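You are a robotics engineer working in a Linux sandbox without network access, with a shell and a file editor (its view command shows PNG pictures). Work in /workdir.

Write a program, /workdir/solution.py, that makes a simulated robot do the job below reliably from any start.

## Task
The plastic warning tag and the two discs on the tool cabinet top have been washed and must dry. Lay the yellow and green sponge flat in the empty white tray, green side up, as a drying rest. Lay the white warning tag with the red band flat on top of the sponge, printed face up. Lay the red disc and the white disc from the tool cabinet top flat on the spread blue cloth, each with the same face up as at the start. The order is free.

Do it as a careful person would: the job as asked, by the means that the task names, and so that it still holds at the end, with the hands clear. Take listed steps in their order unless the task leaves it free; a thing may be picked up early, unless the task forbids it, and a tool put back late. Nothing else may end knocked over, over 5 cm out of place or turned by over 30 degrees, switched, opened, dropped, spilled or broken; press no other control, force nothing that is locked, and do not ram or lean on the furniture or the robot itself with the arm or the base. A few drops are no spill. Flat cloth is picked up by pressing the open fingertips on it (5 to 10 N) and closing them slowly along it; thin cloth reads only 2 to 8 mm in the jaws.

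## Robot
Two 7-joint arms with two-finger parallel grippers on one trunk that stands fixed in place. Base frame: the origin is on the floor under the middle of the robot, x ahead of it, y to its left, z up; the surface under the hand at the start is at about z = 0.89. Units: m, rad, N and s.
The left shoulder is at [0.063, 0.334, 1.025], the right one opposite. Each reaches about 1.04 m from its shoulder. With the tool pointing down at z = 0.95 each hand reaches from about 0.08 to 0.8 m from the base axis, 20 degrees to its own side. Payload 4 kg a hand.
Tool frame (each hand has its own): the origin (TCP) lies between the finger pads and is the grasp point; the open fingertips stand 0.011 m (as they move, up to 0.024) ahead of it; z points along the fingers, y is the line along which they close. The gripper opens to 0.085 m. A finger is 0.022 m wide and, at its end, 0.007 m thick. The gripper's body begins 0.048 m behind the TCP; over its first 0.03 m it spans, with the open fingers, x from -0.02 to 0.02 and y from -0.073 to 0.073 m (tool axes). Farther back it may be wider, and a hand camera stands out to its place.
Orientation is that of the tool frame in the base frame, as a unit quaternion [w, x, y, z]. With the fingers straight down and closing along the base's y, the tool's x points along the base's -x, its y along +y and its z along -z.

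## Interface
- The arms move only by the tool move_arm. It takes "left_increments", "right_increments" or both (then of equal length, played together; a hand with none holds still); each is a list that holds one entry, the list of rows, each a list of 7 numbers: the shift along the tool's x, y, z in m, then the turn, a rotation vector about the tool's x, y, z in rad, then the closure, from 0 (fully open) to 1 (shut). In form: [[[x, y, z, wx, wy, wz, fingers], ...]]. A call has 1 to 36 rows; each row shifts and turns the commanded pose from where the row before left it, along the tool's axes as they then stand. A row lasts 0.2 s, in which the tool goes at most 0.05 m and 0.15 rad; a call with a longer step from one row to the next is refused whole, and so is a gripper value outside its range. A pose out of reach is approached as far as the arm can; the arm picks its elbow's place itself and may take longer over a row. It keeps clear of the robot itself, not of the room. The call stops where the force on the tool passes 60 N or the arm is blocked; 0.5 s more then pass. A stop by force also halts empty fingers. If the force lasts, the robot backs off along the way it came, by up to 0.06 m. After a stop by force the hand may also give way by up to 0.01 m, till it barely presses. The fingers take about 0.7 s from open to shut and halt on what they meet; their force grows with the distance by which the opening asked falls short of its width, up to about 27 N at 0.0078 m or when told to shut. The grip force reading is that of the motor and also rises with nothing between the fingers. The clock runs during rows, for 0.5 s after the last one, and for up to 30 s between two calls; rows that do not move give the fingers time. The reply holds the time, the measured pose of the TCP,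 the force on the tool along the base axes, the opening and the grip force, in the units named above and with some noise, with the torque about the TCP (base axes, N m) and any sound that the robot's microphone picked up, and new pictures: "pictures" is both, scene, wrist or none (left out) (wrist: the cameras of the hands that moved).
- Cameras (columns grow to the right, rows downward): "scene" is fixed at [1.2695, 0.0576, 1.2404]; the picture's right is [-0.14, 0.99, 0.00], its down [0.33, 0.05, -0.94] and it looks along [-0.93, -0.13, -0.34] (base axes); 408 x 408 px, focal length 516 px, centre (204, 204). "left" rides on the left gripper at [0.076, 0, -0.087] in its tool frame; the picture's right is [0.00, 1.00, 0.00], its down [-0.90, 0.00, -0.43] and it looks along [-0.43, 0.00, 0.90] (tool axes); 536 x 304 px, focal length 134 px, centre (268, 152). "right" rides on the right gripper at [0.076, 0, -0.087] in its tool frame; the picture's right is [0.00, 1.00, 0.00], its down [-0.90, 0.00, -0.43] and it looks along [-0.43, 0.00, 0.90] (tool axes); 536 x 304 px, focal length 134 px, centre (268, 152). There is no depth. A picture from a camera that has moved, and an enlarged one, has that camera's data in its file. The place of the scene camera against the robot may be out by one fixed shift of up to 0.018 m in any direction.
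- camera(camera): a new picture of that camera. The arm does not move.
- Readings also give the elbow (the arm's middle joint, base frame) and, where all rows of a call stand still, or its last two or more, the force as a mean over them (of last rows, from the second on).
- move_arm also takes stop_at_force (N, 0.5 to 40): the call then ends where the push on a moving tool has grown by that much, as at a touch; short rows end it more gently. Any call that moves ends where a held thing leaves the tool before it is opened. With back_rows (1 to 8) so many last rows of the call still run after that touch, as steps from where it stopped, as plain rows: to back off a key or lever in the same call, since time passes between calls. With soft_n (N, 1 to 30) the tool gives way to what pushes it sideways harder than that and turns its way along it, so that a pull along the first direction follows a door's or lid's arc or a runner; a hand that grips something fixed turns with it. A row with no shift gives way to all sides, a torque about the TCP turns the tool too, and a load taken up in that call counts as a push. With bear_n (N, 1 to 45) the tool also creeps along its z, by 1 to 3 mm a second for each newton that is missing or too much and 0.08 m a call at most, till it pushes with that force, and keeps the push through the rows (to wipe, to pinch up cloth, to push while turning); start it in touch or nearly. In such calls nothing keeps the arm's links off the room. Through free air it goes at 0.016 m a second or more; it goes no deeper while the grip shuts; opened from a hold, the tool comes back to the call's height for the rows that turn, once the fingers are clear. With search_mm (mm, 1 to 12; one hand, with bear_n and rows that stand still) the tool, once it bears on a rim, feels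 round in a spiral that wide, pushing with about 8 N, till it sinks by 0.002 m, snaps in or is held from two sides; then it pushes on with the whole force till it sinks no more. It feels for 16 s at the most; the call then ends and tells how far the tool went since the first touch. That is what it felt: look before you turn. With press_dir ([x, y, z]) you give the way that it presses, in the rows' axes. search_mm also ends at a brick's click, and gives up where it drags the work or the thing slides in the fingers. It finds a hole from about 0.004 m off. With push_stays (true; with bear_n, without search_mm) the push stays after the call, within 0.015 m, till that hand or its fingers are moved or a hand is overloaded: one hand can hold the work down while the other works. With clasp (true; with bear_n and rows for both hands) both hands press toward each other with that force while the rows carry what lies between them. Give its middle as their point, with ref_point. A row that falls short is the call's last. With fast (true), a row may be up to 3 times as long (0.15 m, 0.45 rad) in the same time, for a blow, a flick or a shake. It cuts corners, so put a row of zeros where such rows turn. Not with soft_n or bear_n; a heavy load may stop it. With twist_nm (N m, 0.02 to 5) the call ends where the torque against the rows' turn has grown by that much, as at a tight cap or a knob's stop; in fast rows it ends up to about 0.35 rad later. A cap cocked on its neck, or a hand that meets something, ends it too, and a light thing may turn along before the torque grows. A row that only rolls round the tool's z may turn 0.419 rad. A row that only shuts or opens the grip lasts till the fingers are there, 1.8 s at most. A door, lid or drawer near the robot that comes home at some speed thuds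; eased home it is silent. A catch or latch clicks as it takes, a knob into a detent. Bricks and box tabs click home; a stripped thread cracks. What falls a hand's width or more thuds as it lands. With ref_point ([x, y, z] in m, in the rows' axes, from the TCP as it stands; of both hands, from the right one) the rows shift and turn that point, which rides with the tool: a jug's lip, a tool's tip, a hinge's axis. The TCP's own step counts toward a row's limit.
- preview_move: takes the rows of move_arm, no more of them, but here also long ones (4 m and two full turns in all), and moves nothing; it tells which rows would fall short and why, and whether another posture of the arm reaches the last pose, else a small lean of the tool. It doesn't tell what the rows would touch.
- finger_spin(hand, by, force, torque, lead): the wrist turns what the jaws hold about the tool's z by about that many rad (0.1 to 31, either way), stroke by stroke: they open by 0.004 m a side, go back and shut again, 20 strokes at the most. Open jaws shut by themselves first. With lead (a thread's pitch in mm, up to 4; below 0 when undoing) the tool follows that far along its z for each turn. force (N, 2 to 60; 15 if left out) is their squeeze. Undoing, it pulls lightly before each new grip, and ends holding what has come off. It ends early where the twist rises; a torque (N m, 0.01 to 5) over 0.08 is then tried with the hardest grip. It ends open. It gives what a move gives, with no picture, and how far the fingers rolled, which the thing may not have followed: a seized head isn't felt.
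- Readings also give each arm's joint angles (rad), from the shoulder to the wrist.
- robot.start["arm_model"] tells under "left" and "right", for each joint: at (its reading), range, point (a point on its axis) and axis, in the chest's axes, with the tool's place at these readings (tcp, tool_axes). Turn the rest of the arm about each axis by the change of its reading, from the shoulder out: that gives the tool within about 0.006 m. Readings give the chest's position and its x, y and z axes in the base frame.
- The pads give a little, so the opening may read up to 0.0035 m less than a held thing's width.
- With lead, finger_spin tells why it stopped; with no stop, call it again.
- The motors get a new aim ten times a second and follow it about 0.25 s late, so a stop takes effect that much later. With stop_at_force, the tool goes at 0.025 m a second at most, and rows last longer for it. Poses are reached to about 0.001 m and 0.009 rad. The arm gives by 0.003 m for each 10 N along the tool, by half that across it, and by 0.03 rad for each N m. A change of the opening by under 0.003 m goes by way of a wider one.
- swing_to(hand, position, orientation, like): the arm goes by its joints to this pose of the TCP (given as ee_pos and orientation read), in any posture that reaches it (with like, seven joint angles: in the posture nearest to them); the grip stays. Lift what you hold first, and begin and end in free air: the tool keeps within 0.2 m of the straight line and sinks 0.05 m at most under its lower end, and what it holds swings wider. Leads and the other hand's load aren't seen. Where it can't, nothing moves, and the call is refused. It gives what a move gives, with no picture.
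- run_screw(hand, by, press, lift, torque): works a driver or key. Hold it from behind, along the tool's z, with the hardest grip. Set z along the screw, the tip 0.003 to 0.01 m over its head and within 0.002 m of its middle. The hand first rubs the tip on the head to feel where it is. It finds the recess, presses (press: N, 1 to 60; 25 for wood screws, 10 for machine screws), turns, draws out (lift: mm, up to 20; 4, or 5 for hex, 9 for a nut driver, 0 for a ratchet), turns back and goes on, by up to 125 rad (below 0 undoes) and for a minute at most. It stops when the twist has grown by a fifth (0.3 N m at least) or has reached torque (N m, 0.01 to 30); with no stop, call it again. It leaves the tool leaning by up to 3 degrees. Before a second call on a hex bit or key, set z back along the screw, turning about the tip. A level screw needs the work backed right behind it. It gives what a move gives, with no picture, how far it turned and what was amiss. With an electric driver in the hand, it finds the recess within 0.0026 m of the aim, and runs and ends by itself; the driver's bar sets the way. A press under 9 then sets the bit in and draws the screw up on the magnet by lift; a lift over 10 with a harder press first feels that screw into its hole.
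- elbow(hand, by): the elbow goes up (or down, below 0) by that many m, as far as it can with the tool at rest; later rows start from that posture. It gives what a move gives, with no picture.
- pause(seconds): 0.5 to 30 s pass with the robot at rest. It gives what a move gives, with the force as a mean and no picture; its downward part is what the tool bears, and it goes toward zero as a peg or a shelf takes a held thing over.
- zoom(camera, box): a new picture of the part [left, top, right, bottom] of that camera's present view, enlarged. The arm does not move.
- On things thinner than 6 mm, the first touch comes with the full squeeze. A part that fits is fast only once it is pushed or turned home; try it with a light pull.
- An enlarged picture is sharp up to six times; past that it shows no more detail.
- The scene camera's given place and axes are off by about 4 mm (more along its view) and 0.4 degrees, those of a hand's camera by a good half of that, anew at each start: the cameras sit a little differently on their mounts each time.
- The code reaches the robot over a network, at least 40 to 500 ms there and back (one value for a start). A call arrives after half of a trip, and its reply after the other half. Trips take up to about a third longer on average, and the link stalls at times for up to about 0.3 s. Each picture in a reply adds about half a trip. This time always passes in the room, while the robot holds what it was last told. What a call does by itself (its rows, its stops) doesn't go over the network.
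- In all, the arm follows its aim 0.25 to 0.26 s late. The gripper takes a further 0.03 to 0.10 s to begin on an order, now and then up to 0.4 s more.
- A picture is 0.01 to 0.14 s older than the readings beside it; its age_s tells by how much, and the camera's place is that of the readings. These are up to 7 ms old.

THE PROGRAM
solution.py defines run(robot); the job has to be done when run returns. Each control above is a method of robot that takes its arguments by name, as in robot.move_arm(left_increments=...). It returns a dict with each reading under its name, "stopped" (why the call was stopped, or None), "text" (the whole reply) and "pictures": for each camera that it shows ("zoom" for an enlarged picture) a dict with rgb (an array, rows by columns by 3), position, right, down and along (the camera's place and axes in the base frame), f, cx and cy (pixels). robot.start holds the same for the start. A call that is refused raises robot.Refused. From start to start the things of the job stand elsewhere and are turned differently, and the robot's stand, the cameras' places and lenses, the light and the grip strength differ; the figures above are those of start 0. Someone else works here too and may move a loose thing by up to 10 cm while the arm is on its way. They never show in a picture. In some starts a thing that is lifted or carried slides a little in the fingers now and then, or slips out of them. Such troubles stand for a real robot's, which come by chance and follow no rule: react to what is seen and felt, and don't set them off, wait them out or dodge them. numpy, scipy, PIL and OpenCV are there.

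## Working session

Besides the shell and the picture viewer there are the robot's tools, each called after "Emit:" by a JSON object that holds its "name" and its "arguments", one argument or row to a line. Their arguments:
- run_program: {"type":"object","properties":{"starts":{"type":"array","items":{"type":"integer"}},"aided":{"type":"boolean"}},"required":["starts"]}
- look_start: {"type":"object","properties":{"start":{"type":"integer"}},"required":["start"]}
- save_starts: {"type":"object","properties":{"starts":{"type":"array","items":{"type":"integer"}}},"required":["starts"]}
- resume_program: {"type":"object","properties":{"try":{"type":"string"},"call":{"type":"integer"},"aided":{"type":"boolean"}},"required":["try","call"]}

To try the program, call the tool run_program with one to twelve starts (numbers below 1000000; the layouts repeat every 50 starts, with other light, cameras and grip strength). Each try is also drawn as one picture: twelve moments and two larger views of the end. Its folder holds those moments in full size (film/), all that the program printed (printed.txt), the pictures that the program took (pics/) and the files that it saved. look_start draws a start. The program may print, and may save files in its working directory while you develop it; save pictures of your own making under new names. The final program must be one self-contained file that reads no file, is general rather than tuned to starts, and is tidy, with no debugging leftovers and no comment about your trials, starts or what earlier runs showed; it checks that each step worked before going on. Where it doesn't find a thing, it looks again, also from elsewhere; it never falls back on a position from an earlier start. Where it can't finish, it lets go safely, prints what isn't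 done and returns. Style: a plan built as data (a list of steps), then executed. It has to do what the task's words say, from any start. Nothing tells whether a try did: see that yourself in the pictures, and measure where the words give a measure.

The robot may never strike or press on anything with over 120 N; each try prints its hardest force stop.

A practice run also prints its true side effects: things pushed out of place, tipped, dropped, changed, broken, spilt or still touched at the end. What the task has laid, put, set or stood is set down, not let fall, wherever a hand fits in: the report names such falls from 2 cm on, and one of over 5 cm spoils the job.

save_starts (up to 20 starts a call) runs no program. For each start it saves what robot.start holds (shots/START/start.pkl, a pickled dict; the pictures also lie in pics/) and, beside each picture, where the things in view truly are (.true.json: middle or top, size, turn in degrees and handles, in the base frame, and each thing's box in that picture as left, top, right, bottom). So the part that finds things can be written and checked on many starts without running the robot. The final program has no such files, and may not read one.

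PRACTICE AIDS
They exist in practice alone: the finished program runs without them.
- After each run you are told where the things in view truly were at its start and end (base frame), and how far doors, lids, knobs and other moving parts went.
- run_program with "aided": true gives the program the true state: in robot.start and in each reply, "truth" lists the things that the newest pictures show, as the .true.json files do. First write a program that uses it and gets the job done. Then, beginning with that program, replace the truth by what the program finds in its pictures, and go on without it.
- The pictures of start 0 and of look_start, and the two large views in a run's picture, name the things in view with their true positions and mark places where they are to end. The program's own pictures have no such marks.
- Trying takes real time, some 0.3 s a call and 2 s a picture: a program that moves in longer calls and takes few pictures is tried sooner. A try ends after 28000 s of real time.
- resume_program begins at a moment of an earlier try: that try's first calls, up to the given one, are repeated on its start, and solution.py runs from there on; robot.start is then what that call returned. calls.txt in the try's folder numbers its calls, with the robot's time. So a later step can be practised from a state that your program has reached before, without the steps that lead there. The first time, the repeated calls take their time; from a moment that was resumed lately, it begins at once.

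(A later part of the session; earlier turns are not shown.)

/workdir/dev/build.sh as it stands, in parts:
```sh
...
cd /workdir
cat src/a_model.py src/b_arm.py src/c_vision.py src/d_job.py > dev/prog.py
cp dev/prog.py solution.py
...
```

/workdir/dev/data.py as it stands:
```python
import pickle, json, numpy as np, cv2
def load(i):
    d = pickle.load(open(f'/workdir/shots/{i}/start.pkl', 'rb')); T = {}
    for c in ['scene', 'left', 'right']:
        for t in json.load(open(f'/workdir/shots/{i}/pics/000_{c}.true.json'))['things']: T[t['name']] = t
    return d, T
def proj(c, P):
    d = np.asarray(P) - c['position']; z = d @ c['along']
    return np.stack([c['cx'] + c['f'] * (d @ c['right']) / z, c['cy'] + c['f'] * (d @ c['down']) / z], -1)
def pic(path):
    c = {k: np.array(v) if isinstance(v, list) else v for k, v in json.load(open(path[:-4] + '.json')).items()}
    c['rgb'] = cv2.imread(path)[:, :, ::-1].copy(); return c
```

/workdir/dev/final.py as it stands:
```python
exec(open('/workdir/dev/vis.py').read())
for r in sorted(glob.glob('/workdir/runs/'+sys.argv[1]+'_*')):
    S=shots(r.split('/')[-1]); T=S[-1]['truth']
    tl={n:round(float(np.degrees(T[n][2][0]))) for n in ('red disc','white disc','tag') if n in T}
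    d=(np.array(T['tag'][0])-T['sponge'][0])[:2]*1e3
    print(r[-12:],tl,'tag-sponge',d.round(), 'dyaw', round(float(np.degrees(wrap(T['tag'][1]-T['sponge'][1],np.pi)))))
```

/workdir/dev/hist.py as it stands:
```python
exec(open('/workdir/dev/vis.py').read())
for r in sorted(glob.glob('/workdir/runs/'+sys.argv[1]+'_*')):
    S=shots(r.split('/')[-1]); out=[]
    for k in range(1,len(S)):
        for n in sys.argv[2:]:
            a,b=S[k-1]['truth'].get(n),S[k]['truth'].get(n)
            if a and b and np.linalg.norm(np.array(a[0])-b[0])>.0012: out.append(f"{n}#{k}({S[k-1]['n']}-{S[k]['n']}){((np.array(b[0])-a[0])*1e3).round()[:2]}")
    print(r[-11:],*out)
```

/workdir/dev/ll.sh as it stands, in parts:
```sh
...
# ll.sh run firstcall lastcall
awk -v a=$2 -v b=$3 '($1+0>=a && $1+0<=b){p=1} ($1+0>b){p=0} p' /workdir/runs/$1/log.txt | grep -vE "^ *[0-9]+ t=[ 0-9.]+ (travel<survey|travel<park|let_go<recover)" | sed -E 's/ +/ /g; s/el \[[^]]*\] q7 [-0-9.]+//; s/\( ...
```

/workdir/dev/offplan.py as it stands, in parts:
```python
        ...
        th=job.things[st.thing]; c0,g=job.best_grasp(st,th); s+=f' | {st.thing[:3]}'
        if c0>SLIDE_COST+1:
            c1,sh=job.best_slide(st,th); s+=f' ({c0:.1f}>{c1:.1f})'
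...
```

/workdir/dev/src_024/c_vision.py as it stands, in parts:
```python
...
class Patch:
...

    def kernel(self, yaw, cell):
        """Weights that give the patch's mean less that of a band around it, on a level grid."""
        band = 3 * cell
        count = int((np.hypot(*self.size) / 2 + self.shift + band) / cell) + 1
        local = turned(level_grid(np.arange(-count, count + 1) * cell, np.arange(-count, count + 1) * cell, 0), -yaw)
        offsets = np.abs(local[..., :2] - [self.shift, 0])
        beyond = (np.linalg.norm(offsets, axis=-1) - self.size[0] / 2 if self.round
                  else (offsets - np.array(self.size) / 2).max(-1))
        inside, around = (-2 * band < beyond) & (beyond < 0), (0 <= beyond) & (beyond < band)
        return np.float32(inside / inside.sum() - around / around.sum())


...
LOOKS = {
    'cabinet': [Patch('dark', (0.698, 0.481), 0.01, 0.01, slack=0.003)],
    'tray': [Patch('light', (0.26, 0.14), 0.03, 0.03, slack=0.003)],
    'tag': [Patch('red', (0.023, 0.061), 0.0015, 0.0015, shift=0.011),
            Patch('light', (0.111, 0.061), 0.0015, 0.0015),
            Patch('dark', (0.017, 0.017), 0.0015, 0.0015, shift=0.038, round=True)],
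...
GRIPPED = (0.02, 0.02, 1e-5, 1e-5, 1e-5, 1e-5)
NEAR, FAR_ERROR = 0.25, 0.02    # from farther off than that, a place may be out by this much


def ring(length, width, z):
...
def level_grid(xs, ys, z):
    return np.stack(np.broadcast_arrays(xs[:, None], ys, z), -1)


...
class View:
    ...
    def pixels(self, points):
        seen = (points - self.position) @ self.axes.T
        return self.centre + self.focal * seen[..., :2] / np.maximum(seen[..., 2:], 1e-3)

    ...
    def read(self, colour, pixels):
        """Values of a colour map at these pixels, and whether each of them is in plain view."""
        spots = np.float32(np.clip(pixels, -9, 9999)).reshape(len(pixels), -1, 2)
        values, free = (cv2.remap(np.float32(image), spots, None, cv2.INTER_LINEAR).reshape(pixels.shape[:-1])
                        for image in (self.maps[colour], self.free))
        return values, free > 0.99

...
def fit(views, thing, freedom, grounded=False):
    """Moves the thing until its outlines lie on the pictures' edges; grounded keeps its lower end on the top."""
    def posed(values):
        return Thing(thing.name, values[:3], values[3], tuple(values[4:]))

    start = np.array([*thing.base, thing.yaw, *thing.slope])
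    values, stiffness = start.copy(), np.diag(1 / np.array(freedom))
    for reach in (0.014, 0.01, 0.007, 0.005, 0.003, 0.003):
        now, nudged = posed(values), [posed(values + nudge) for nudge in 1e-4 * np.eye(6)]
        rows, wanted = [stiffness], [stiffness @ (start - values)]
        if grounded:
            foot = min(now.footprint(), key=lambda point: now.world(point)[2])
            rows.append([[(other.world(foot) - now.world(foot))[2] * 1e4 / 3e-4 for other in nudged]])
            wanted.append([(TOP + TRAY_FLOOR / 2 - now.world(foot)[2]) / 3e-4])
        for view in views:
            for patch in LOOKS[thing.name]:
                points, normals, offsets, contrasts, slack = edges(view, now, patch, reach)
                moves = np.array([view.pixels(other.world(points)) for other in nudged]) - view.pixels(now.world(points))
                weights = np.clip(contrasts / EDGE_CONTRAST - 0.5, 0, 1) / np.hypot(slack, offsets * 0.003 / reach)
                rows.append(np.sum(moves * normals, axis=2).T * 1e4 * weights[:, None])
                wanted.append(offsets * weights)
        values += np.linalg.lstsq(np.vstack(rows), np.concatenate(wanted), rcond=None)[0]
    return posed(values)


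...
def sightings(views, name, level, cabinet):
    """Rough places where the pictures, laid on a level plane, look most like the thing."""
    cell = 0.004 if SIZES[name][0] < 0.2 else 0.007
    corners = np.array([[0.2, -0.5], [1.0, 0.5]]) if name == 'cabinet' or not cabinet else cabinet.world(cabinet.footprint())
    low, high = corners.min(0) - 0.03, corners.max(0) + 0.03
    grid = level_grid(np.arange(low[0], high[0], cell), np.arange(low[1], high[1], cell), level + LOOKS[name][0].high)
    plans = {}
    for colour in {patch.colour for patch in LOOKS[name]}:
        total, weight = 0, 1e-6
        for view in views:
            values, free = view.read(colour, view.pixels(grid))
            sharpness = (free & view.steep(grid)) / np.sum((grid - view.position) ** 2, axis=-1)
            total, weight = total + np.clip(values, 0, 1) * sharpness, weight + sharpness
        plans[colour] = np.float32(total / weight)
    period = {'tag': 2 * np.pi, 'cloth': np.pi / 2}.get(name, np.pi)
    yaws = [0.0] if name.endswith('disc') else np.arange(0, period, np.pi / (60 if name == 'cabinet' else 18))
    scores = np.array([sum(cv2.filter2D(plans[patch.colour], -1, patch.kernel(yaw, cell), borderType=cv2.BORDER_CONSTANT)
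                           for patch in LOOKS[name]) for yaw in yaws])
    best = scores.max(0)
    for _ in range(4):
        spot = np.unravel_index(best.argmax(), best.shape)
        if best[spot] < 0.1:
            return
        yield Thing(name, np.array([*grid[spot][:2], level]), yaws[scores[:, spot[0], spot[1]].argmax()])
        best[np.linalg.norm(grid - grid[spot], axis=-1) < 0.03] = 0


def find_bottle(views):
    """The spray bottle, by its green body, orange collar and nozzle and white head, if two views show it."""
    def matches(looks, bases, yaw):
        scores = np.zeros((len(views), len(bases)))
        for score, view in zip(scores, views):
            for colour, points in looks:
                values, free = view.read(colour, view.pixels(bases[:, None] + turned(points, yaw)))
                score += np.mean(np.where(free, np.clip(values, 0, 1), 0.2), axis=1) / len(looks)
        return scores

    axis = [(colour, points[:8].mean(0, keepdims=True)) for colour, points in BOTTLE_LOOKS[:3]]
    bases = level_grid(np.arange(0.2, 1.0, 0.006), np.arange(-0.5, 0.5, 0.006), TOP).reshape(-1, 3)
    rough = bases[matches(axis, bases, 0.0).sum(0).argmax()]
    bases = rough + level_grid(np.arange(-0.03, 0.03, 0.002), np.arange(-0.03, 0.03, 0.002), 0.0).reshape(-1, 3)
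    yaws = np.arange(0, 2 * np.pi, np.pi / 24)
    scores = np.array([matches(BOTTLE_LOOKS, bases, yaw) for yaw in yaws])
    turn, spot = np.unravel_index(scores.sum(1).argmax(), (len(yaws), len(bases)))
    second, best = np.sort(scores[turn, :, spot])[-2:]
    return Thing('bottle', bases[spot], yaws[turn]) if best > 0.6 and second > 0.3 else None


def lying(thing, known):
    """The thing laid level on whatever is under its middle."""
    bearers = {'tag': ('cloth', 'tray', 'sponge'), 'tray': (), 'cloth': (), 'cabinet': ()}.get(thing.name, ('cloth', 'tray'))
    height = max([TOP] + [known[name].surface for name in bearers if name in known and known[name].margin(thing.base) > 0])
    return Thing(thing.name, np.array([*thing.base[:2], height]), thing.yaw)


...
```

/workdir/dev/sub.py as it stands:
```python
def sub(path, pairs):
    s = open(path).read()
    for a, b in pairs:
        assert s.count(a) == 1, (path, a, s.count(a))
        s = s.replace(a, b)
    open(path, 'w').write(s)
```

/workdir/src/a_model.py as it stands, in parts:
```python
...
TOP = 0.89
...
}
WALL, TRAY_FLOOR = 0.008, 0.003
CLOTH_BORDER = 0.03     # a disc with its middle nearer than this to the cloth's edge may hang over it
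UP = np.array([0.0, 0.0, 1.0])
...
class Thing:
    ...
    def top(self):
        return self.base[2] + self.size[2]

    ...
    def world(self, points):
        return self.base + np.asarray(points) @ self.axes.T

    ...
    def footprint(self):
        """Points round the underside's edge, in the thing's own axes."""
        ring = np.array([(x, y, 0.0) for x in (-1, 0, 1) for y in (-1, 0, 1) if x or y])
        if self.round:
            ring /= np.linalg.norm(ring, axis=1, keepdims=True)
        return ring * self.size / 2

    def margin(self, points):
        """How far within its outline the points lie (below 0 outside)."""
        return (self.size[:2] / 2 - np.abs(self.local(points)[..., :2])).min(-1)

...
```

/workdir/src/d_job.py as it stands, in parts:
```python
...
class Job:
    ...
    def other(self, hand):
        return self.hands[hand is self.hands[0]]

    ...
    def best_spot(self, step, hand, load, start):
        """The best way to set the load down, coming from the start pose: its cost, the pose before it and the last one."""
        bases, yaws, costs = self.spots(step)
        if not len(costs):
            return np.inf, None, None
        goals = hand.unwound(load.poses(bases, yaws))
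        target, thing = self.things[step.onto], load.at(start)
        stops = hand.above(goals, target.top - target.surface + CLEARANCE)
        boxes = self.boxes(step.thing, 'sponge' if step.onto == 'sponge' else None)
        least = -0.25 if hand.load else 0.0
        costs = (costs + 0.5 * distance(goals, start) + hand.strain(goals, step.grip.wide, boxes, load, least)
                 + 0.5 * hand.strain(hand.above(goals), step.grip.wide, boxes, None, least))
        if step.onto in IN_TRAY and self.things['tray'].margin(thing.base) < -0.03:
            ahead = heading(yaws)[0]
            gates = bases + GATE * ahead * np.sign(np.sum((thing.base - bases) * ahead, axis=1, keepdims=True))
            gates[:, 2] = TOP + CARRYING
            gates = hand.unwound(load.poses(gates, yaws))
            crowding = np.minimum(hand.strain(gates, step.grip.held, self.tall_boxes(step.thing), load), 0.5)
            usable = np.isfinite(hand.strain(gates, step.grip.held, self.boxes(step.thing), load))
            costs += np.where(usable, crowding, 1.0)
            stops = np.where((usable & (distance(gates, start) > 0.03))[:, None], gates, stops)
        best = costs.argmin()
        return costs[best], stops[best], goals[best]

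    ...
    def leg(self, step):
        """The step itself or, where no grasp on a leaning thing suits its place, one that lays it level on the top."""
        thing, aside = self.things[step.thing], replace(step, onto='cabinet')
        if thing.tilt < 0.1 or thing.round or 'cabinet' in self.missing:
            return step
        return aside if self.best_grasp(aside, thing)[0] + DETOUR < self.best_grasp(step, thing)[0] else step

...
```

Emit:
{"name": "run_program", "arguments": {
  "starts": [132,182,232,131],
  "aided": true
}}

```text
start 132: the program ran to its end; ended at 293 s after 169 calls; force stops 0; side effects: none; picture: runs/025_start132/film.png
truly, at the start (base frame, m): sponge middle [0.626, -0.187, 0.906]; white stock tray top [0.79, 0.03, 0.893], turned -90.0 degrees; warning tag middle [0.506, -0.214, 0.891], turned -28.0 degrees; red disc middle [0.595, -0.061, 0.892], turned -91.0 degrees; microfibre cloth middle [0.577, 0.218, 0.893]; white disc middle [0.445, 0.016, 0.892], turned -179.0 degrees; top tool cabinet drawer middle [0.547, 0.03, 0.776], slid to 0.0 (shut 0.0, open 0.415); spray bottle middle [0.82, -0.24, 1.002], turned 110.0 degrees
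truly, at the end (base frame, m): sponge middle [0.782, -0.021, 0.91]; white stock tray top [0.79, 0.03, 0.893], turned -90.0 degrees; warning tag middle [0.777, -0.022, 0.927], turned -90.0 degrees; red disc middle [0.536, 0.22, 0.898], turned -93.0 degrees; microfibre cloth middle [0.577, 0.219, 0.893]; white disc middle [0.529, 0.151, 0.898], turned 178.0 degrees; spray bottle trigger middle [0.83, -0.269, 1.07], turned to -0.0 degrees (shut 0.0, open 20.0); spray bottle middle [0.82, -0.24, 1.002], turned 110.0 degrees; stock tray middle [0.79, 0.03, 0.905], turned -90.0 degrees; top tool cabinet drawer middle [0.547, 0.03, 0.776], slid to 0.0 (shut 0.0, open 0.415)
truly, parts that move: top tool cabinet drawer slides from 0 (shut) to 415 (open) mm: 0 at the start, 0 to 0 on the way, 0 at the end; spray bottle trigger turns from 0 (shut) to 20 (open) degrees: -0 at the start, -0 to -0 on the way, -0 at the end; emergency stop button slides from 0 (shut) to 8 (open) mm: 0 at the start, 0 to 0 on the way, 0 at the end; second tool cabinet drawer slides from 0 (shut) to 415 (open) mm: 0 at the start, 0 to 0 on the way, 0 at the end; parts scale tare button slides from 0 (shut) to 2 (open) mm: -0 at the start, -0 to -0 on the way, -0 at the end
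setback: the right hand stopped in row 4 (right hand): the held thing left the tool; the commanded pose is now the measured one
setback: FORCED DROP of the tag at margin -0.010
done: the red disc flat on the cloth
done: the white disc flat on the cloth
done: the sponge flat in the tray, green side up
done: the tag flat on the sponge, printed face up

start 182: the program ran to its end; ended at 272 s after 148 calls; force stops 0; side effects: none; picture: runs/025_start182/film.png
truly, at the start (base frame, m): sponge middle [0.626, -0.187, 0.906]; white stock tray top [0.79, 0.03, 0.893], turned -90.0 degrees; warning tag middle [0.506, -0.214, 0.891], turned -28.0 degrees; red disc middle [0.595, -0.061, 0.892], turned -91.0 degrees; microfibre cloth middle [0.577, 0.218, 0.893]; white disc middle [0.445, 0.016, 0.892], turned -179.0 degrees; top tool cabinet drawer middle [0.547, 0.03, 0.776], slid to 0.0 (shut 0.0, open 0.415); spray bottle middle [0.82, -0.24, 1.002], turned 110.0 degrees
truly, at the end (base frame, m): sponge middle [0.782, -0.016, 0.91]; white stock tray top [0.79, 0.03, 0.893], turned -90.0 degrees; warning tag middle [0.78, -0.017, 0.927], turned -90.0 degrees; red disc middle [0.54, 0.22, 0.898], turned -93.0 degrees; microfibre cloth middle [0.577, 0.219, 0.893]; white disc middle [0.542, 0.154, 0.898], turned 180.0 degrees; spray bottle trigger middle [0.83, -0.269, 1.07], turned to -0.0 degrees (shut 0.0, open 20.0); spray bottle middle [0.82, -0.24, 1.002], turned 110.0 degrees; stock tray middle [0.79, 0.03, 0.905], turned -90.0 degrees; top tool cabinet drawer middle [0.547, 0.03, 0.776], slid to 0.0 (shut 0.0, open 0.415)
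truly, parts that move: top tool cabinet drawer slides from 0 (shut) to 415 (open) mm: 0 at the start, 0 to 0 on the way, 0 at the end; spray bottle trigger turns from 0 (shut) to 20 (open) degrees: -0 at the start, -0 to -0 on the way, -0 at the end; parts scale tare button slides from 0 (shut) to 2 (open) mm: -0 at the start, -0 to -0 on the way, -0 at the end; second tool cabinet drawer slides from 0 (shut) to 415 (open) mm: 0 at the start, 0 to 0 on the way, 0 at the end; emergency stop button slides from 0 (shut) to 8 (open) mm: 0 at the start, 0 to 0 on the way, 0 at the end
setback: FORCED DROP of the tag at margin -0.013
done: the red disc flat on the cloth
done: the white disc flat on the cloth
done: the sponge flat in the tray, green side up
done: the tag flat on the sponge, printed face up

start 232: the program ran to its end; ended at 271 s after 153 calls; force stops 0; side effects: none; picture: runs/025_start232/film.png
truly, at the start (base frame, m): sponge middle [0.626, -0.187, 0.906]; white stock tray top [0.79, 0.03, 0.893], turned -90.0 degrees; warning tag middle [0.506, -0.214, 0.891], turned -28.0 degrees; red disc middle [0.595, -0.061, 0.892], turned -91.0 degrees; microfibre cloth middle [0.577, 0.218, 0.893]; white disc middle [0.445, 0.016, 0.892], turned -179.0 degrees; top tool cabinet drawer middle [0.547, 0.03, 0.776], slid to 0.0 (shut 0.0, open 0.415); stock tray middle [0.79, 0.03, 0.905], turned -90.0 degrees
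truly, at the end (base frame, m): sponge middle [0.781, -0.016, 0.91]; white stock tray top [0.792, 0.036, 0.893], turned -90.0 degrees; warning tag middle [0.776, -0.021, 0.927], turned -90.0 degrees; red disc middle [0.546, 0.225, 0.898], turned -93.0 degrees; microfibre cloth middle [0.575, 0.218, 0.893]; white disc middle [0.526, 0.15, 0.898], turned 177.0 degrees; spray bottle trigger middle [0.83, -0.269, 1.07], turned to -0.0 degrees (shut 0.0, open 20.0); spray bottle middle [0.82, -0.24, 1.002], turned 110.0 degrees; stock tray middle [0.792, 0.036, 0.905], turned -90.0 degrees; top tool cabinet drawer middle [0.547, 0.03, 0.776], slid to 0.0 (shut 0.0, open 0.415)
truly, parts that move: top tool cabinet drawer slides from 0 (shut) to 415 (open) mm: 0 at the start, 0 to 0 on the way, 0 at the end; spray bottle trigger turns from 0 (shut) to 20 (open) degrees: -0 at the start, -0 to -0 on the way, -0 at the end; parts scale tare button slides from 0 (shut) to 2 (open) mm: -0 at the start, -0 to -0 on the way, -0 at the end; second tool cabinet drawer slides from 0 (shut) to 415 (open) mm: 0 at the start, 0 to 0 on the way, 0 at the end; emergency stop button slides from 0 (shut) to 8 (open) mm: 0 at the start, 0 to 0 on the way, 0 at the end
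setback: FORCED DROP of the tag at margin -0.006
done: the red disc flat on the cloth
done: the white disc flat on the cloth
done: the sponge flat in the tray, green side up
done: the tag flat on the sponge, printed face up

start 131: the program ran to its end; ended at 255 s after 130 calls; force stops 0; side effects: none; picture: runs/025_start131/film.png
truly, at the start (base frame, m): sponge middle [0.711, 0.174, 0.906]; white stock tray top [0.41, -0.08, 0.893], turned 90.0 degrees; warning tag middle [0.538, 0.131, 0.891], turned -175.0 degrees; red disc middle [0.539, 0.026, 0.892], turned 54.0 degrees; microfibre cloth middle [0.623, -0.268, 0.893]; white disc middle [0.735, -0.042, 0.892], turned 4.0 degrees; spray bottle trigger middle [0.37, 0.219, 1.07], turned to -0.0 degrees (shut 0.0, open 20.0); spray bottle middle [0.38, 0.19, 1.002], turned -70.0 degrees; stock tray middle [0.41, -0.08, 0.905], turned 90.0 degrees
truly, at the end (base frame, m): sponge middle [0.411, -0.079, 0.91]; white stock tray top [0.41, -0.08, 0.893], turned 90.0 degrees; warning tag middle [0.415, -0.076, 0.927], turned -90.0 degrees; red disc middle [0.659, -0.267, 0.898], turned 52.0 degrees; microfibre cloth middle [0.624, -0.268, 0.893]; white disc middle [0.658, -0.2, 0.898], turned 2.0 degrees; spray bottle trigger middle [0.37, 0.219, 1.07], turned to -0.0 degrees (shut 0.0, open 20.0); spray bottle middle [0.38, 0.19, 1.002], turned -70.0 degrees; stock tray middle [0.41, -0.08, 0.905], turned 90.0 degrees; top tool cabinet drawer middle [0.653, -0.08, 0.776], slid to 0.0 (shut 0.0, open 0.415)
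truly, parts that move: spray bottle trigger turns from 0 (shut) to 20 (open) degrees: -0 at the start, -0 to -0 on the way, -0 at the end; top tool cabinet drawer slides from 0 (shut) to 415 (open) mm: 0 at the start, 0 to 0 on the way, 0 at the end; second tool cabinet drawer slides from 0 (shut) to 415 (open) mm: 0 at the start, 0 to 0 on the way, 0 at the end; third tool cabinet drawer slides from 0 (shut) to 415 (open) mm: 0 at the start, 0 to 0 on the way, 0 at the end; emergency stop button slides from 0 (shut) to 8 (open) mm: 0 at the start, 0 to 0 on the way, 0 at the end
setback: FORCED DROP of the tag at margin -0.024
done: the red disc flat on the cloth
done: the white disc flat on the cloth
done: the sponge flat in the tray, green side up
done: the tag flat on the sponge, printed face up
```

```bash
cd /workdir; sed -i 's/SLIDE_COST/DETOUR/g' dev/offplan.py; python3 dev/hist.py 025 tray tag 2>&1 | tail; python3 dev/final.py 025; awk '/FORCED DROP/{p=1} p' runs/025_start182/log.txt | sed -E 's/ +/ /g; s/el \[[^]]*\] q7 [-0-9.]+//; s/roll -?[0-9]+ //; s/e \[[^]]*\] //; s/(red|whi|clo|cab)\[[^]]*\][-0-9]+ ?//g; s/stopped in.*/STOP/' | head -32 | cut -c1-170
```

```text
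25_start131 tag#16(77-79)[ 36. -82.] tag#19(84-92)[ -24. -124.] tag#21(93-102)[-30.  -3.] tag#24(107-114)[37.  3.] tag#26(115-118)[-137.   -6.] tag#27(118-126)[-5.  5.]
25_start132 tag#18(84-97)[13. 20.] tag#21(102-110)[120. 173.] tag#23(111-120)[55.  0.] tag#26(125-132)[-156.   11.] tag#27(132-140)[ 2. -4.] tag#30(145-153)[96. -5.] tag#32(154-157)[141.  -1.] tag#33(157-165)[ 0. -1.]
25_start182 tag#17(81-89)[128. 202.] tag#19(90-99)[53.  4.] tag#22(104-111)[-154.   -2.] tag#23(111-119)[3. 1.] tag#26(124-132)[104.  -7.] tag#28(133-136)[134.  -2.] tag#29(136-144)[6. 1.]
25_start232 tag#18(84-92)[128. 195.] tag#20(93-102)[64.  6.] tag#23(107-114)[-161.    4.] tag#24(114-124)[4. 0.] tag#27(129-137)[ 93. -12.] tag#29(138-141)[145.   4.] tray#30(141-149)[2. 6.] tag#30(141-149)[-3. -4.]
025_start131 {'red disc': 0, 'white disc': 0, 'tag': 0} tag-sponge [4. 3.] dyaw -1
025_start132 {'red disc': 0, 'white disc': 0, 'tag': 0} tag-sponge [-5. -1.] dyaw -1
025_start182 {'red disc': 0, 'white disc': 0, 'tag': 0} tag-sponge [-2. -1.] dyaw 0
025_start232 {'red disc': 0, 'white disc': 0, 'tag': 0} tag-sponge [-5. -5.] dyaw 0
>>> setback: FORCED DROP of the tag at margin -0.013
 94 t=169.4 let_go<recover r n= 3 [ 0.714 -0.012 0.957 3.079 -0.35 ] F [ 0.2 -0.1 -0. ] w 0.0851 g 0.0  
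 95 t=170.5 let_go<recover r n= 2 [ 0.715 -0.014 0.991 3.079 -0.352] F [-0.5 -0.6 -0.5] w 0.0851 g 0.1  
 96 t=175.0 travel<survey l n=19 [0.499 0.15 1.19 1.574 0.003] F [ 0.2 0.5 -0.2] w 0.0848 g 0.1  
 97 t=178.3 travel<survey r n=13 [ 0.498 -0.149 1.192 4.712 -0.001] F [0. 0.1 0.2] w 0.0851 g 0.1  
 99 look#19 x2 5.6s spo[ 5 0 -1]-0 tag[-4 0 8]-0/[18. 0.]t20 tra[3 0 0]-0 
100 t=191.3 travel<park l n=18 [ 0.39 0.39 1.188 3.945 -0.004] F [-0.6 0.1 0.2] w 0.0848 g 0.0  
101 t=194.6 travel<approach r n=13 [ 0.687 -0.009 0.991 3.137 -0.301] F [ 0.2 -0.4 -0.5] w 0.0784 g 0.2  
102 look#20 x1 0.6s spo[ 3 0 -1]-1 tag[3 0 3]-0/[19. 0.]t20 tra[3 0 0]-0
103 t=198.9 approach r n=13 [ 0.694 -0.007 0.939 3.139 -0.301] F [-0.3 0.5 0.5] w 0.0784 g 0.0  
104 look#21 x1 0.6s spo[ 4 0 -1]-0 tag[3 0 2]-0/[19. -0.]t20 tra[2 0 0]-0
105 t=200.6 pick r n= 1 [ 0.692 -0.007 0.94 3.138 -0.291] F [-0.2 0.6 0.3] w 0.0784 g 0.0  
106 t=204.7 feel_down<pick r n=17 [ 0.691 -0.007 0.922 3.139 -0.291] F [ 1.4 -0.3 0.2] w 0.0784 g 0.1  
107 t=205.9 pick r n= 3 [ 0.689 -0.007 0.928 3.139 -0.291] F [ 0.3 -0.6 -0.5] w 0.0599 g 18.4  
108 t=207.2 pick r n= 3 [ 0.69 -0.007 0.928 3.139 -0.291] F [ 0.1 -0. -0.2] w 0.0599 g 18.3  
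109 t=208.6 pick r n= 4 [ 0.69 -0.008 0.944 3.139 -0.291] F [-0.1 -1. -0.9] w 0.0599 g 17.8  
110 t=216.3 travel<carry r n=10 [ 0.541 -0.01 0.93 3.143 0.052] F [ 0.3 -0.6 0.6] w 0.0599 g 18.2  
111 look#22 x1 0.1s tag[ 0 1 -2]0 
112 t=218.0 carry r n= 3 [ 0.541 -0.01 0.93 3.143 0.052] F [ 0.2 0.2 -0.3] w 0.0599 g 18.7  
113 t=218.8 put r n= 1 [ 0.545 -0.012 0.929 3.144 0.044] F [-0.4 -0.1 0.6] w 0.0599 g 18.3  
114 t=220.3 put r n= 4 [ 0.544 -0.01 0.915 3.144 0.044] F [0.2 0.5 0.2] w 0.0599 g 18.2  
115 t=222.6 feel_down<put r n=20 [ 0.545 -0.01 0.91 3.144 0.044] F [0. 1. 1.2] w 0.0599 g 18.3  STOP
116 t=223.7 put r n= 2 [ 0.543 -0.009 0.912 3.144 0.042] F [ 0. 0.4 -0.2] w 0.0599 g 17.9  
117 t=225.1 let_go<put r n= 3 [ 0.544 -0.009 0.911 3.151 0.044] F [-0. -0.2 0. ] w 0.078 g 0.1  
118 t=226.6 let_go<put r n= 4 [ 0.543 -0.01 0.97 3.152 0.042] F [-0.4 -0.6 0.3] w 0.078 g 0.0  
119 look#23 x1 0.3s tag[2 0 0]-0 
120 t=229.2 travel<park l n= 2 [0.392 0.39 1.188 4.08 0.001] F [ 0.4 -0.1 0.9] w 0.0848 g 0.1  
121 t=230.8 travel<approach r n= 4 [ 0.54 -0.006 0.966 3.153 -0.35 ] F [ 0.3 -1. -1.1] w 0.078 g 0.1  
122 look#24 x1 0.3s tag[2 0 0]-0 
123 t=234.6 approach r n=13 [ 0.539 -0.009 0.917 3.152 -0.35 ] F [-0.5 0.4 0.4] w 0.078 g 0.1  
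124 look#25 x1 0.3s tag[2 0 0]-0 
125 t=236.0 pick r n= 1 [ 0.541 -0.009 0.918 3.154 -0.35 ] F [-0.5 0.1 0.3] w 0.078 g 0.2  
```

```bash
cd /workdir; cat > /tmp/e2.py <<'EOF'
exec(open('dev/sub.py').read())
sub('src/c_vision.py', [
("""                moves = np.array([view.pixels(other.world(points)) for other in nudged]) - view.pixels(now.world(points))
""", """                pixels = view.pixels(now.world(points))
                moves = np.array([view.pixels(other.world(points)) - pixels for other in nudged])
"""),
("""    corners = np.array([[0.2, -0.5], [1.0, 0.5]]) if name == 'cabinet' or not cabinet else cabinet.world(cabinet.footprint())
""", """    corners = cabinet.world(cabinet.footprint()) if cabinet and name != 'cabinet' else WORK_AREA
"""),
("""    scores = np.array([sum(cv2.filter2D(plans[patch.colour], -1, patch.kernel(yaw, cell), borderType=cv2.BORDER_CONSTANT)
                           for patch in LOOKS[name]) for yaw in yaws])
""", """    scores = np.array([sum(patch.likeness(plans[patch.colour], yaw, cell) for patch in LOOKS[name]) for yaw in yaws])
"""),
("""    def kernel(self, yaw, cell):
        \"\"\"Weights that give the patch's mean less that of a band around it, on a level grid.\"\"\"
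""", """    def likeness(self, plan, yaw, cell):
        \"\"\"For each cell of a level colour map, the mean over the patch laid there less that of a band around it.\"\"\"
"""),
("""        return np.float32(inside / inside.sum() - around / around.sum())
""", """        weights = np.float32(inside / inside.sum() - around / around.sum())
        return cv2.filter2D(plan, -1, weights, borderType=cv2.BORDER_CONSTANT)
"""),
("""NEAR, FAR_ERROR = 0.25, 0.02    # from farther off than that, a place may be out by this much
""", """NEAR, FAR_ERROR = 0.25, 0.02    # from farther off than that, a place may be out by this much
WORK_AREA = np.array([[0.2, -0.5], [1.0, 0.5]])     # corners of the stretch in front of the robot that is searched
"""),
("""    bases = level_grid(np.arange(0.2, 1.0, 0.006), np.arange(-0.5, 0.5, 0.006), TOP).reshape(-1, 3)
""", """    bases = level_grid(*(np.arange(low, high, 0.006) for low, high in WORK_AREA.T), TOP).reshape(-1, 3)
"""),
("""    bearers = {'tag': ('cloth', 'tray', 'sponge'), 'tray': (), 'cloth': (), 'cabinet': ()}.get(thing.name, ('cloth', 'tray'))
    height = max([TOP] + [known[name].surface for name in bearers if name in known and known[name].margin(thing.base) > 0])
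""", """    bearers = [known[name] for name in BEARERS.get(thing.name, ()) if name in known]
    height = max([TOP] + [bearer.surface for bearer in bearers if bearer.margin(thing.base) > 0])
"""),
])
sub('src/a_model.py', [
("""WALL, TRAY_FLOOR = 0.008, 0.003
""", """# What a loose thing may come to lie on, other than the bare top.
BEARERS = {
    'sponge': ('cloth', 'tray'),
    'tag': ('cloth', 'tray', 'sponge'),
    'red disc': ('cloth', 'tray'),
    'white disc': ('cloth', 'tray'),
}
WALL, TRAY_FLOOR = 0.008, 0.003
"""),
])
sub('src/d_job.py', [
("""        \"\"\"The best way to set the load down, coming from the start pose: its cost, the pose before it and the last one.\"\"\"
""", """        \"\"\"The best way to set the load down from the start pose: its cost, the pose before it and the last one.\"\"\"
"""),
("""        \"\"\"The step itself or, where no grasp on a leaning thing suits its place, one that lays it level on the top.\"\"\"
""", """        \"\"\"The step itself or, if no grasp on a leaning thing suits its place, one that lays it level on the top.\"\"\"
"""),
])
EOF
python3 /tmp/e2.py; dev/build.sh final; awk 'length>120 {print FILENAME": "FNR": "length}' solution.py; python3 -m pyflakes solution.py 2>&1 | head; grep -n "kernel" dev/replay.py dev/aid.py dev/offplan.py; cat dev/drops.py | head -8; python3 dev/replay.py '025_start182' 2>&1 | tail -12; dev/build.sh spy dev/drops.py
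```

```text
python3.13: No module named pyflakes
# ---- development only: lets things go at awkward places to exercise the recovery
RANGES = {'red disc': [(-.012, .012), (.012, .033)], 'white disc': [(-.018, .015)], 'sponge': [(-.035, 0.), (0., .04)], 'tag': [(-.04, 0.), (0., .05)]}
DROPS = {}
_play = Hand.play
def play(self, poses, opening=None, **options):
    job = self.robot.job
    if not DROPS:
025_start182 31 14s #17unseen-tag #19tag[-4  0  8]-0t18/20 #26unseen-tag
```

Emit:
{"name": "run_program", "arguments": {
  "starts": [303,309,314,320,327,332,336,338],
  "aided": true
}}

```text
start 303: the program ran to its end; ended at 482 s after 266 calls; force stops 0; side effects: none; picture: runs/026_start303/film.png
truly, at the start (base frame, m): sponge middle [0.571, 0.084, 0.906]; white stock tray top [0.41, -0.03, 0.893], turned 90.0 degrees; warning tag middle [0.654, 0.209, 0.891], turned -13.0 degrees; red disc middle [0.582, -0.039, 0.892], turned 113.0 degrees; microfibre cloth middle [0.624, -0.218, 0.893]; white disc middle [0.712, 0.006, 0.892], turned 161.0 degrees; spray bottle trigger middle [0.369, 0.269, 1.07], turned to -0.0 degrees (shut 0.0, open 20.0); spray bottle middle [0.38, 0.24, 1.002], turned -70.0 degrees; stock tray middle [0.41, -0.03, 0.905], turned 90.0 degrees
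truly, at the end (base frame, m): sponge middle [0.411, -0.031, 0.91]; white stock tray top [0.407, -0.028, 0.893], turned 90.0 degrees; warning tag middle [0.418, -0.03, 0.927], turned -92.0 degrees; red disc middle [0.655, -0.121, 0.898], turned 114.0 degrees; microfibre cloth middle [0.624, -0.218, 0.893]; white disc middle [0.658, -0.217, 0.898], turned 156.0 degrees; spray bottle trigger middle [0.369, 0.269, 1.07], turned to -0.0 degrees (shut 0.0, open 20.0); spray bottle middle [0.38, 0.24, 1.002], turned -70.0 degrees; stock tray middle [0.407, -0.028, 0.905], turned 90.0 degrees
truly, parts that move: spray bottle trigger turns from 0 (shut) to 20 (open) degrees: -0 at the start, -0 to -0 on the way, -0 at the end; top tool cabinet drawer slides from 0 (shut) to 415 (open) mm: 0 at the start, 0 to 0 on the way, 0 at the end; second tool cabinet drawer slides from 0 (shut) to 415 (open) mm: 0 at the start, 0 to 0 on the way, 0 at the end; third tool cabinet drawer slides from 0 (shut) to 415 (open) mm: 0 at the start, 0 to 0 on the way, 0 at the end; main switch turns from 0 (shut) to 90 (open) degrees: 90 at the start, 90 to 90 on the way, 90 at the end
setback: the red disc is not where it was
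setback: FORCED DROP of the red disc at margin -0.002
setback: FORCED DROP of the red disc at margin 0.030
setback: FORCED DROP of the white disc at margin -0.018
setback: FORCED DROP of the sponge at margin -0.009
setback: FORCED DROP of the sponge at margin 0.010
setback: the left hand stopped in row 7 (left hand): the held thing left the tool; the commanded pose is now the measured one
setback: the left hand stopped in row 8 (left hand): the held thing left the tool; the commanded pose is now the measured one
setback: FORCED DROP of the tag at margin -0.027
setback: FORCED DROP of the tag at margin 0.035
done: the red disc flat on the cloth
done: the white disc flat on the cloth
done: the sponge flat in the tray, green side up
done: the tag flat on the sponge, printed face up

start 309: the program ran to its end; ended at 489 s after 219 calls; force stops 0; side effects: none; picture: runs/026_start309/film.png
truly, at the start (base frame, m): sponge middle [0.579, 0.27, 0.906]; white stock tray top [0.41, -0.03, 0.893], turned 90.0 degrees; warning tag middle [0.64, 0.171, 0.891], turned 114.0 degrees; red disc middle [0.61, -0.048, 0.892], turned 18.0 degrees; microfibre cloth middle [0.624, -0.218, 0.893]; white disc middle [0.725, -0.032, 0.892], turned -10.0 degrees; spray bottle trigger middle [0.369, 0.269, 1.07], turned to -0.0 degrees (shut 0.0, open 20.0); spray bottle middle [0.38, 0.24, 1.002], turned -70.0 degrees; stock tray middle [0.41, -0.03, 0.905], turned 90.0 degrees; top tool cabinet drawer middle [0.653, -0.03, 0.776], slid to 0.0 (shut 0.0, open 0.415)
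truly, at the end (base frame, m): sponge middle [0.41, -0.03, 0.91]; white stock tray top [0.408, -0.03, 0.893], turned 90.0 degrees; warning tag middle [0.435, -0.03, 0.927], turned 92.0 degrees; red disc middle [0.66, -0.218, 0.898], turned 20.0 degrees; microfibre cloth middle [0.624, -0.217, 0.893]; white disc middle [0.659, -0.148, 0.898], turned -13.0 degrees; spray bottle middle [0.38, 0.24, 1.002], turned -70.0 degrees; stock tray middle [0.408, -0.03, 0.905], turned 90.0 degrees
truly, parts that move: spray bottle trigger turns from 0 (shut) to 20 (open) degrees: -0 at the start, -0 to -0 on the way, -0 at the end; top tool cabinet drawer slides from 0 (shut) to 415 (open) mm: 0 at the start, 0 to 0 on the way, 0 at the end; emergency stop button slides from 0 (shut) to 8 (open) mm: 0 at the start, 0 to 0 on the way, 0 at the end; main switch turns from 0 (shut) to 90 (open) degrees: 90 at the start, 90 to 90 on the way, 90 at the end
setback: FORCED DROP of the red disc at margin 0.002
setback: FORCED DROP of the red disc at margin 0.025
setback: FORCED DROP of the white disc at margin 0.007
setback: FORCED DROP of the sponge at margin -0.000
setback: FORCED DROP of the sponge at margin 0.024
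setback: FORCED DROP of the tag at margin -0.001
setback: FORCED DROP of the tag at margin 0.046
done: the red disc flat on the cloth
done: the white disc flat on the cloth
done: the sponge flat in the tray, green side up
done: the tag flat on the sponge, printed face up

start 314: the program ran to its end; ended at 476 s after 239 calls; force stops 0; side effects: none; picture: runs/026_start314/film.png
truly, at the start (base frame, m): sponge middle [0.76, 0.061, 0.906]; white stock tray top [0.46, -0.03, 0.893], turned 90.0 degrees; warning tag middle [0.734, 0.197, 0.891], turned -165.0 degrees; red disc middle [0.626, 0.017, 0.892], turned -95.0 degrees; microfibre cloth middle [0.673, -0.218, 0.893]; white disc middle [0.699, -0.027, 0.892], turned -59.0 degrees; spray bottle trigger middle [0.42, 0.269, 1.07], turned to -0.0 degrees (shut 0.0, open 20.0); spray bottle middle [0.43, 0.24, 1.002], turned -70.0 degrees; stock tray middle [0.46, -0.03, 0.905], turned 90.0 degrees
truly, at the end (base frame, m): sponge middle [0.445, -0.04, 0.91]; white stock tray top [0.444, -0.04, 0.893], turned 88.0 degrees; warning tag middle [0.444, -0.042, 0.927], turned -89.0 degrees; red disc middle [0.711, -0.219, 0.898], turned -92.0 degrees; microfibre cloth middle [0.673, -0.218, 0.893]; white disc middle [0.709, -0.149, 0.898], turned -62.0 degrees; spray bottle middle [0.43, 0.24, 1.002], turned -70.0 degrees; stock tray middle [0.444, -0.04, 0.905], turned 88.0 degrees
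truly, parts that move: spray bottle trigger turns from 0 (shut) to 20 (open) degrees: -0 at the start, -0 to -0 on the way, -0 at the end; top tool cabinet drawer slides from 0 (shut) to 415 (open) mm: 0 at the start, 0 to 0 on the way, 0 at the end; second tool cabinet drawer slides from 0 (shut) to 415 (open) mm: 0 at the start, 0 to 0 on the way, 0 at the end; third tool cabinet drawer slides from 0 (shut) to 415 (open) mm: 0 at the start, 0 to 0 on the way, 0 at the end; emergency stop button slides from 0 (shut) to 8 (open) mm: 0 at the start, 0 to 0 on the way, 0 at the end; main switch turns from 0 (shut) to 90 (open) degrees: 90 at the start, 90 to 90 on the way, 90 at the end
setback: FORCED DROP of the red disc at margin 0.001
setback: FORCED DROP of the red disc at margin 0.013
setback: FORCED DROP of the white disc at margin -0.013
setback: FORCED DROP of the sponge at margin -0.012
setback: FORCED DROP of the sponge at margin 0.032
setback: FORCED DROP of the tag at margin -0.002
setback: FORCED DROP of the tag at margin 0.032
done: the red disc flat on the cloth
done: the white disc flat on the cloth
done: the sponge flat in the tray, green side up
done: the tag flat on the sponge, printed face up

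start 320: the program ran to its end; ended at 426 s after 239 calls; force stops 0; side effects: none; picture: runs/026_start320/film.png
truly, at the start (base frame, m): sponge middle [0.537, 0.241, 0.906]; white stock tray top [0.41, -0.03, 0.893], turned 90.0 degrees; warning tag middle [0.683, 0.216, 0.891], turned -155.0 degrees; red disc middle [0.555, 0.138, 0.892], turned -148.0 degrees; microfibre cloth middle [0.624, -0.218, 0.893]; white disc middle [0.704, 0.031, 0.892], turned -92.0 degrees; spray bottle trigger middle [0.369, 0.269, 1.07], turned to -0.0 degrees (shut 0.0, open 20.0); spray bottle middle [0.38, 0.24, 1.002], turned -70.0 degrees; stock tray middle [0.41, -0.03, 0.905], turned 90.0 degrees; top tool cabinet drawer middle [0.653, -0.03, 0.776], slid to 0.0 (shut 0.0, open 0.415)
truly, at the end (base frame, m): sponge middle [0.412, -0.026, 0.91]; white stock tray top [0.408, -0.03, 0.893], turned 90.0 degrees; warning tag middle [0.409, -0.025, 0.927], turned -90.0 degrees; red disc middle [0.658, -0.217, 0.898], turned -150.0 degrees; microfibre cloth middle [0.624, -0.218, 0.893]; white disc middle [0.656, -0.148, 0.898], turned -97.0 degrees; spray bottle trigger middle [0.369, 0.269, 1.07], turned to -0.0 degrees (shut 0.0, open 20.0); spray bottle middle [0.38, 0.24, 1.002], turned -70.0 degrees; stock tray middle [0.408, -0.03, 0.905], turned 90.0 degrees
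truly, parts that move: spray bottle trigger turns from 0 (shut) to 20 (open) degrees: -0 at the start, -0 to -0 on the way, -0 at the end; top tool cabinet drawer slides from 0 (shut) to 415 (open) mm: 0 at the start, 0 to 0 on the way, 0 at the end; emergency stop button slides from 0 (shut) to 8 (open) mm: 0 at the start, 0 to 0 on the way, 0 at the end; main switch turns from 0 (shut) to 90 (open) degrees: 90 at the start, 90 to 90 on the way, 90 at the end
setback: FORCED DROP of the red disc at margin 0.007
setback: FORCED DROP of the red disc at margin 0.012
setback: FORCED DROP of the white disc at margin 0.000
setback: FORCED DROP of the sponge at margin -0.001
setback: FORCED DROP of the sponge at margin 0.031
setback: FORCED DROP of the tag at margin -0.019
setback: FORCED DROP of the tag at margin 0.035
done: the red disc flat on the cloth
done: the white disc flat on the cloth
done: the sponge flat in the tray, green side up
done: the tag flat on the sponge, printed face up

start 327: the program ran to its end; ended at 445 s after 241 calls; force stops 0; side effects: none; picture: runs/026_start327/film.png
truly, at the start (base frame, m): sponge middle [0.571, 0.268, 0.906]; white stock tray top [0.41, -0.03, 0.893], turned 90.0 degrees; warning tag middle [0.71, 0.15, 0.891], turned -109.0 degrees; red disc middle [0.592, 0.018, 0.892], turned -35.0 degrees; microfibre cloth middle [0.623, -0.218, 0.893]; white disc middle [0.718, -0.026, 0.892], turned -167.0 degrees; spray bottle trigger middle [0.37, 0.269, 1.07], turned to -0.0 degrees (shut 0.0, open 20.0); spray bottle middle [0.38, 0.24, 1.002], turned -70.0 degrees; stock tray middle [0.41, -0.03, 0.905], turned 90.0 degrees
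truly, at the end (base frame, m): sponge middle [0.413, -0.03, 0.91]; white stock tray top [0.408, -0.03, 0.893], turned 90.0 degrees; warning tag middle [0.4, -0.03, 0.927], turned -91.0 degrees; red disc middle [0.66, -0.218, 0.898], turned -40.0 degrees; microfibre cloth middle [0.625, -0.217, 0.893]; white disc middle [0.66, -0.15, 0.898], turned -169.0 degrees; spray bottle trigger middle [0.37, 0.269, 1.07], turned to -0.0 degrees (shut 0.0, open 20.0); spray bottle middle [0.38, 0.24, 1.002], turned -70.0 degrees; stock tray middle [0.408, -0.03, 0.905], turned 90.0 degrees
truly, parts that move: spray bottle trigger turns from 0 (shut) to 20 (open) degrees: -0 at the start, -0 to -0 on the way, -0 at the end; top tool cabinet drawer slides from 0 (shut) to 415 (open) mm: 0 at the start, 0 to 0 on the way, 0 at the end; second tool cabinet drawer slides from 0 (shut) to 415 (open) mm: 0 at the start, 0 to 0 on the way, 0 at the end; emergency stop button slides from 0 (shut) to 8 (open) mm: 0 at the start, 0 to 0 on the way, 0 at the end; main switch turns from 0 (shut) to 90 (open) degrees: 90 at the start, 90 to 90 on the way, 90 at the end
setback: FORCED DROP of the red disc at margin -0.007
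setback: FORCED DROP of the red disc at margin 0.017
setback: FORCED DROP of the white disc at margin 0.002
setback: FORCED DROP of the sponge at margin -0.026
setback: FORCED DROP of the sponge at margin 0.024
setback: FORCED DROP of the tag at margin -0.015
setback: FORCED DROP of the tag at margin 0.025
done: the red disc flat on the cloth
done: the white disc flat on the cloth
done: the sponge flat in the tray, green side up
done: the tag flat on the sponge, printed face up

start 332: the program ran to its end; ended at 634 s after 295 calls; force stops 0; side effects: sponge doesn't lie flat; picture: runs/026_start332/film.png
truly, at the start (base frame, m): sponge middle [0.626, -0.187, 0.906]; white stock tray top [0.79, 0.03, 0.893], turned -90.0 degrees; warning tag middle [0.506, -0.214, 0.891], turned -28.0 degrees; red disc middle [0.595, -0.061, 0.892], turned -91.0 degrees; microfibre cloth middle [0.577, 0.218, 0.893]; white disc middle [0.445, 0.016, 0.892], turned -179.0 degrees; top tool cabinet drawer middle [0.547, 0.03, 0.776], slid to 0.0 (shut 0.0, open 0.415); stock tray middle [0.79, 0.03, 0.905], turned -90.0 degrees; spray bottle middle [0.82, -0.24, 1.002], turned 110.0 degrees
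truly, at the end (base frame, m): sponge middle [0.76, 0.053, 0.927]; warning tag middle [0.506, -0.214, 0.891], turned -28.0 degrees; red disc middle [0.556, 0.125, 0.898], turned -94.0 degrees; microfibre cloth middle [0.576, 0.218, 0.893]; white disc middle [0.545, 0.218, 0.898], turned -178.0 degrees; spray bottle trigger middle [0.83, -0.269, 1.07], turned to -0.0 degrees (shut 0.0, open 20.0); spray bottle middle [0.82, -0.24, 1.002], turned 110.0 degrees; stock tray middle [0.806, 0.032, 0.905], turned -86.0 degrees
truly, parts that move: top tool cabinet drawer slides from 0 (shut) to 415 (open) mm: 0 at the start, 0 to 0 on the way, 0 at the end; spray bottle trigger turns from 0 (shut) to 20 (open) degrees: -0 at the start, -0 to -0 on the way, -0 at the end; second tool cabinet drawer slides from 0 (shut) to 415 (open) mm: 0 at the start, 0 to 0 on the way, 0 at the end; third tool cabinet drawer slides from 0 (shut) to 415 (open) mm: 0 at the start, 0 to 0 on the way, 0 at the end; emergency stop button slides from 0 (shut) to 8 (open) mm: 0 at the start, 0 to 0 on the way, 0 at the end
setback: FORCED DROP of the red disc at margin 0.002
setback: FORCED DROP of the red disc at margin 0.033
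setback: FORCED DROP of the white disc at margin 0.003
setback: FORCED DROP of the sponge at margin -0.019
setback: no place within reach on the tray
setback: no place within reach on the tray
setback: no place within reach on the tray
setback: no place within reach on the tray
setback: no place within reach on the tray
setback: no place within reach on the tray
setback: no good grasp on the sponge
setback: FORCED DROP of the sponge at margin 0.022
done: the red disc flat on the cloth
done: the white disc flat on the cloth
NOT done: the sponge flat in the tray, green side up
NOT done: the tag flat on the sponge, printed face up

start 336: the program ran to its end; ended at 422 s after 236 calls; force stops 0; side effects: none; picture: runs/026_start336/film.png
truly, at the start (base frame, m): sponge middle [0.504, 0.196, 0.906]; white stock tray top [0.41, -0.08, 0.893], turned 90.0 degrees; warning tag middle [0.669, 0.147, 0.891], turned -50.0 degrees; red disc middle [0.548, 0.007, 0.892], turned -58.0 degrees; microfibre cloth middle [0.624, -0.268, 0.893]; white disc middle [0.719, -0.069, 0.892], turned 54.0 degrees; spray bottle trigger middle [0.369, 0.219, 1.07], turned to -0.0 degrees (shut 0.0, open 20.0); spray bottle middle [0.38, 0.19, 1.002], turned -70.0 degrees; stock tray middle [0.41, -0.08, 0.905], turned 90.0 degrees
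truly, at the end (base frame, m): sponge middle [0.411, -0.079, 0.91]; white stock tray top [0.407, -0.079, 0.893], turned 90.0 degrees; warning tag middle [0.437, -0.079, 0.927], turned -90.0 degrees; red disc middle [0.659, -0.269, 0.898], turned -57.0 degrees; microfibre cloth middle [0.623, -0.268, 0.893]; white disc middle [0.659, -0.199, 0.898], turned 50.0 degrees; spray bottle trigger middle [0.369, 0.219, 1.07], turned to -0.0 degrees (shut 0.0, open 20.0); spray bottle middle [0.38, 0.19, 1.002], turned -70.0 degrees; stock tray middle [0.407, -0.079, 0.905], turned 90.0 degrees
truly, parts that move: spray bottle trigger turns from 0 (shut) to 20 (open) degrees: -0 at the start, -0 to -0 on the way, -0 at the end; top tool cabinet drawer slides from 0 (shut) to 415 (open) mm: 0 at the start, 0 to 0 on the way, 0 at the end; second tool cabinet drawer slides from 0 (shut) to 415 (open) mm: 0 at the start, 0 to 0 on the way, 0 at the end
setback: FORCED DROP of the red disc at margin 0.003
setback: FORCED DROP of the red disc at margin 0.028
setback: FORCED DROP of the white disc at margin -0.010
setback: FORCED DROP of the sponge at margin -0.008
setback: FORCED DROP of the sponge at margin 0.020
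setback: the left hand stopped in row 1 (left hand): the held thing left the tool; the commanded pose is now the measured one
setback: FORCED DROP of the tag at margin -0.023
setback: FORCED DROP of the tag at margin 0.043
done: the red disc flat on the cloth
done: the white disc flat on the cloth
done: the sponge flat in the tray, green side up
done: the tag flat on the sponge, printed face up

start 338: the program ran to its end; ended at 459 s after 237 calls; force stops 0; side effects: none; picture: runs/026_start338/film.png
truly, at the start (base frame, m): sponge middle [0.511, 0.208, 0.906]; white stock tray top [0.41, -0.03, 0.893], turned 90.0 degrees; warning tag middle [0.638, 0.23, 0.891], turned 177.0 degrees; red disc middle [0.602, -0.023, 0.892], turned 67.0 degrees; microfibre cloth middle [0.623, -0.218, 0.893]; white disc middle [0.695, 0.106, 0.892], turned 83.0 degrees; spray bottle trigger middle [0.37, 0.269, 1.07], turned to -0.0 degrees (shut 0.0, open 20.0); spray bottle middle [0.38, 0.24, 1.002], turned -70.0 degrees; stock tray middle [0.41, -0.03, 0.905], turned 90.0 degrees; top tool cabinet drawer middle [0.653, -0.03, 0.776], slid to 0.0 (shut 0.0, open 0.415)
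truly, at the end (base frame, m): sponge middle [0.412, -0.027, 0.91]; white stock tray top [0.407, -0.03, 0.893], turned 90.0 degrees; warning tag middle [0.408, -0.028, 0.927], turned 95.0 degrees; red disc middle [0.659, -0.219, 0.898], turned 64.0 degrees; microfibre cloth middle [0.625, -0.217, 0.893]; white disc middle [0.661, -0.15, 0.898], turned 77.0 degrees; spray bottle trigger middle [0.37, 0.269, 1.07], turned to -0.0 degrees (shut 0.0, open 20.0); spray bottle middle [0.38, 0.24, 1.002], turned -70.0 degrees; stock tray middle [0.407, -0.03, 0.905], turned 90.0 degrees
truly, parts that move: spray bottle trigger turns from 0 (shut) to 20 (open) degrees: -0 at the start, -0 to -0 on the way, -0 at the end; top tool cabinet drawer slides from 0 (shut) to 415 (open) mm: 0 at the start, 0 to 0 on the way, 0 at the end; emergency stop button slides from 0 (shut) to 8 (open) mm: 0 at the start, 0 to 0 on the way, 0 at the end; main switch turns from 0 (shut) to 90 (open) degrees: 90 at the start, 90 to 90 on the way, 90 at the end
setback: FORCED DROP of the red disc at margin 0.002
setback: FORCED DROP of the red disc at margin 0.026
setback: FORCED DROP of the white disc at margin 0.006
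setback: FORCED DROP of the sponge at margin -0.007
setback: FORCED DROP of the sponge at margin 0.014
setback: FORCED DROP of the tag at margin -0.034
setback: FORCED DROP of the tag at margin 0.041
done: the red disc flat on the cloth
done: the white disc flat on the cloth
done: the sponge flat in the tray, green side up
done: the tag flat on the sponge, printed face up
```

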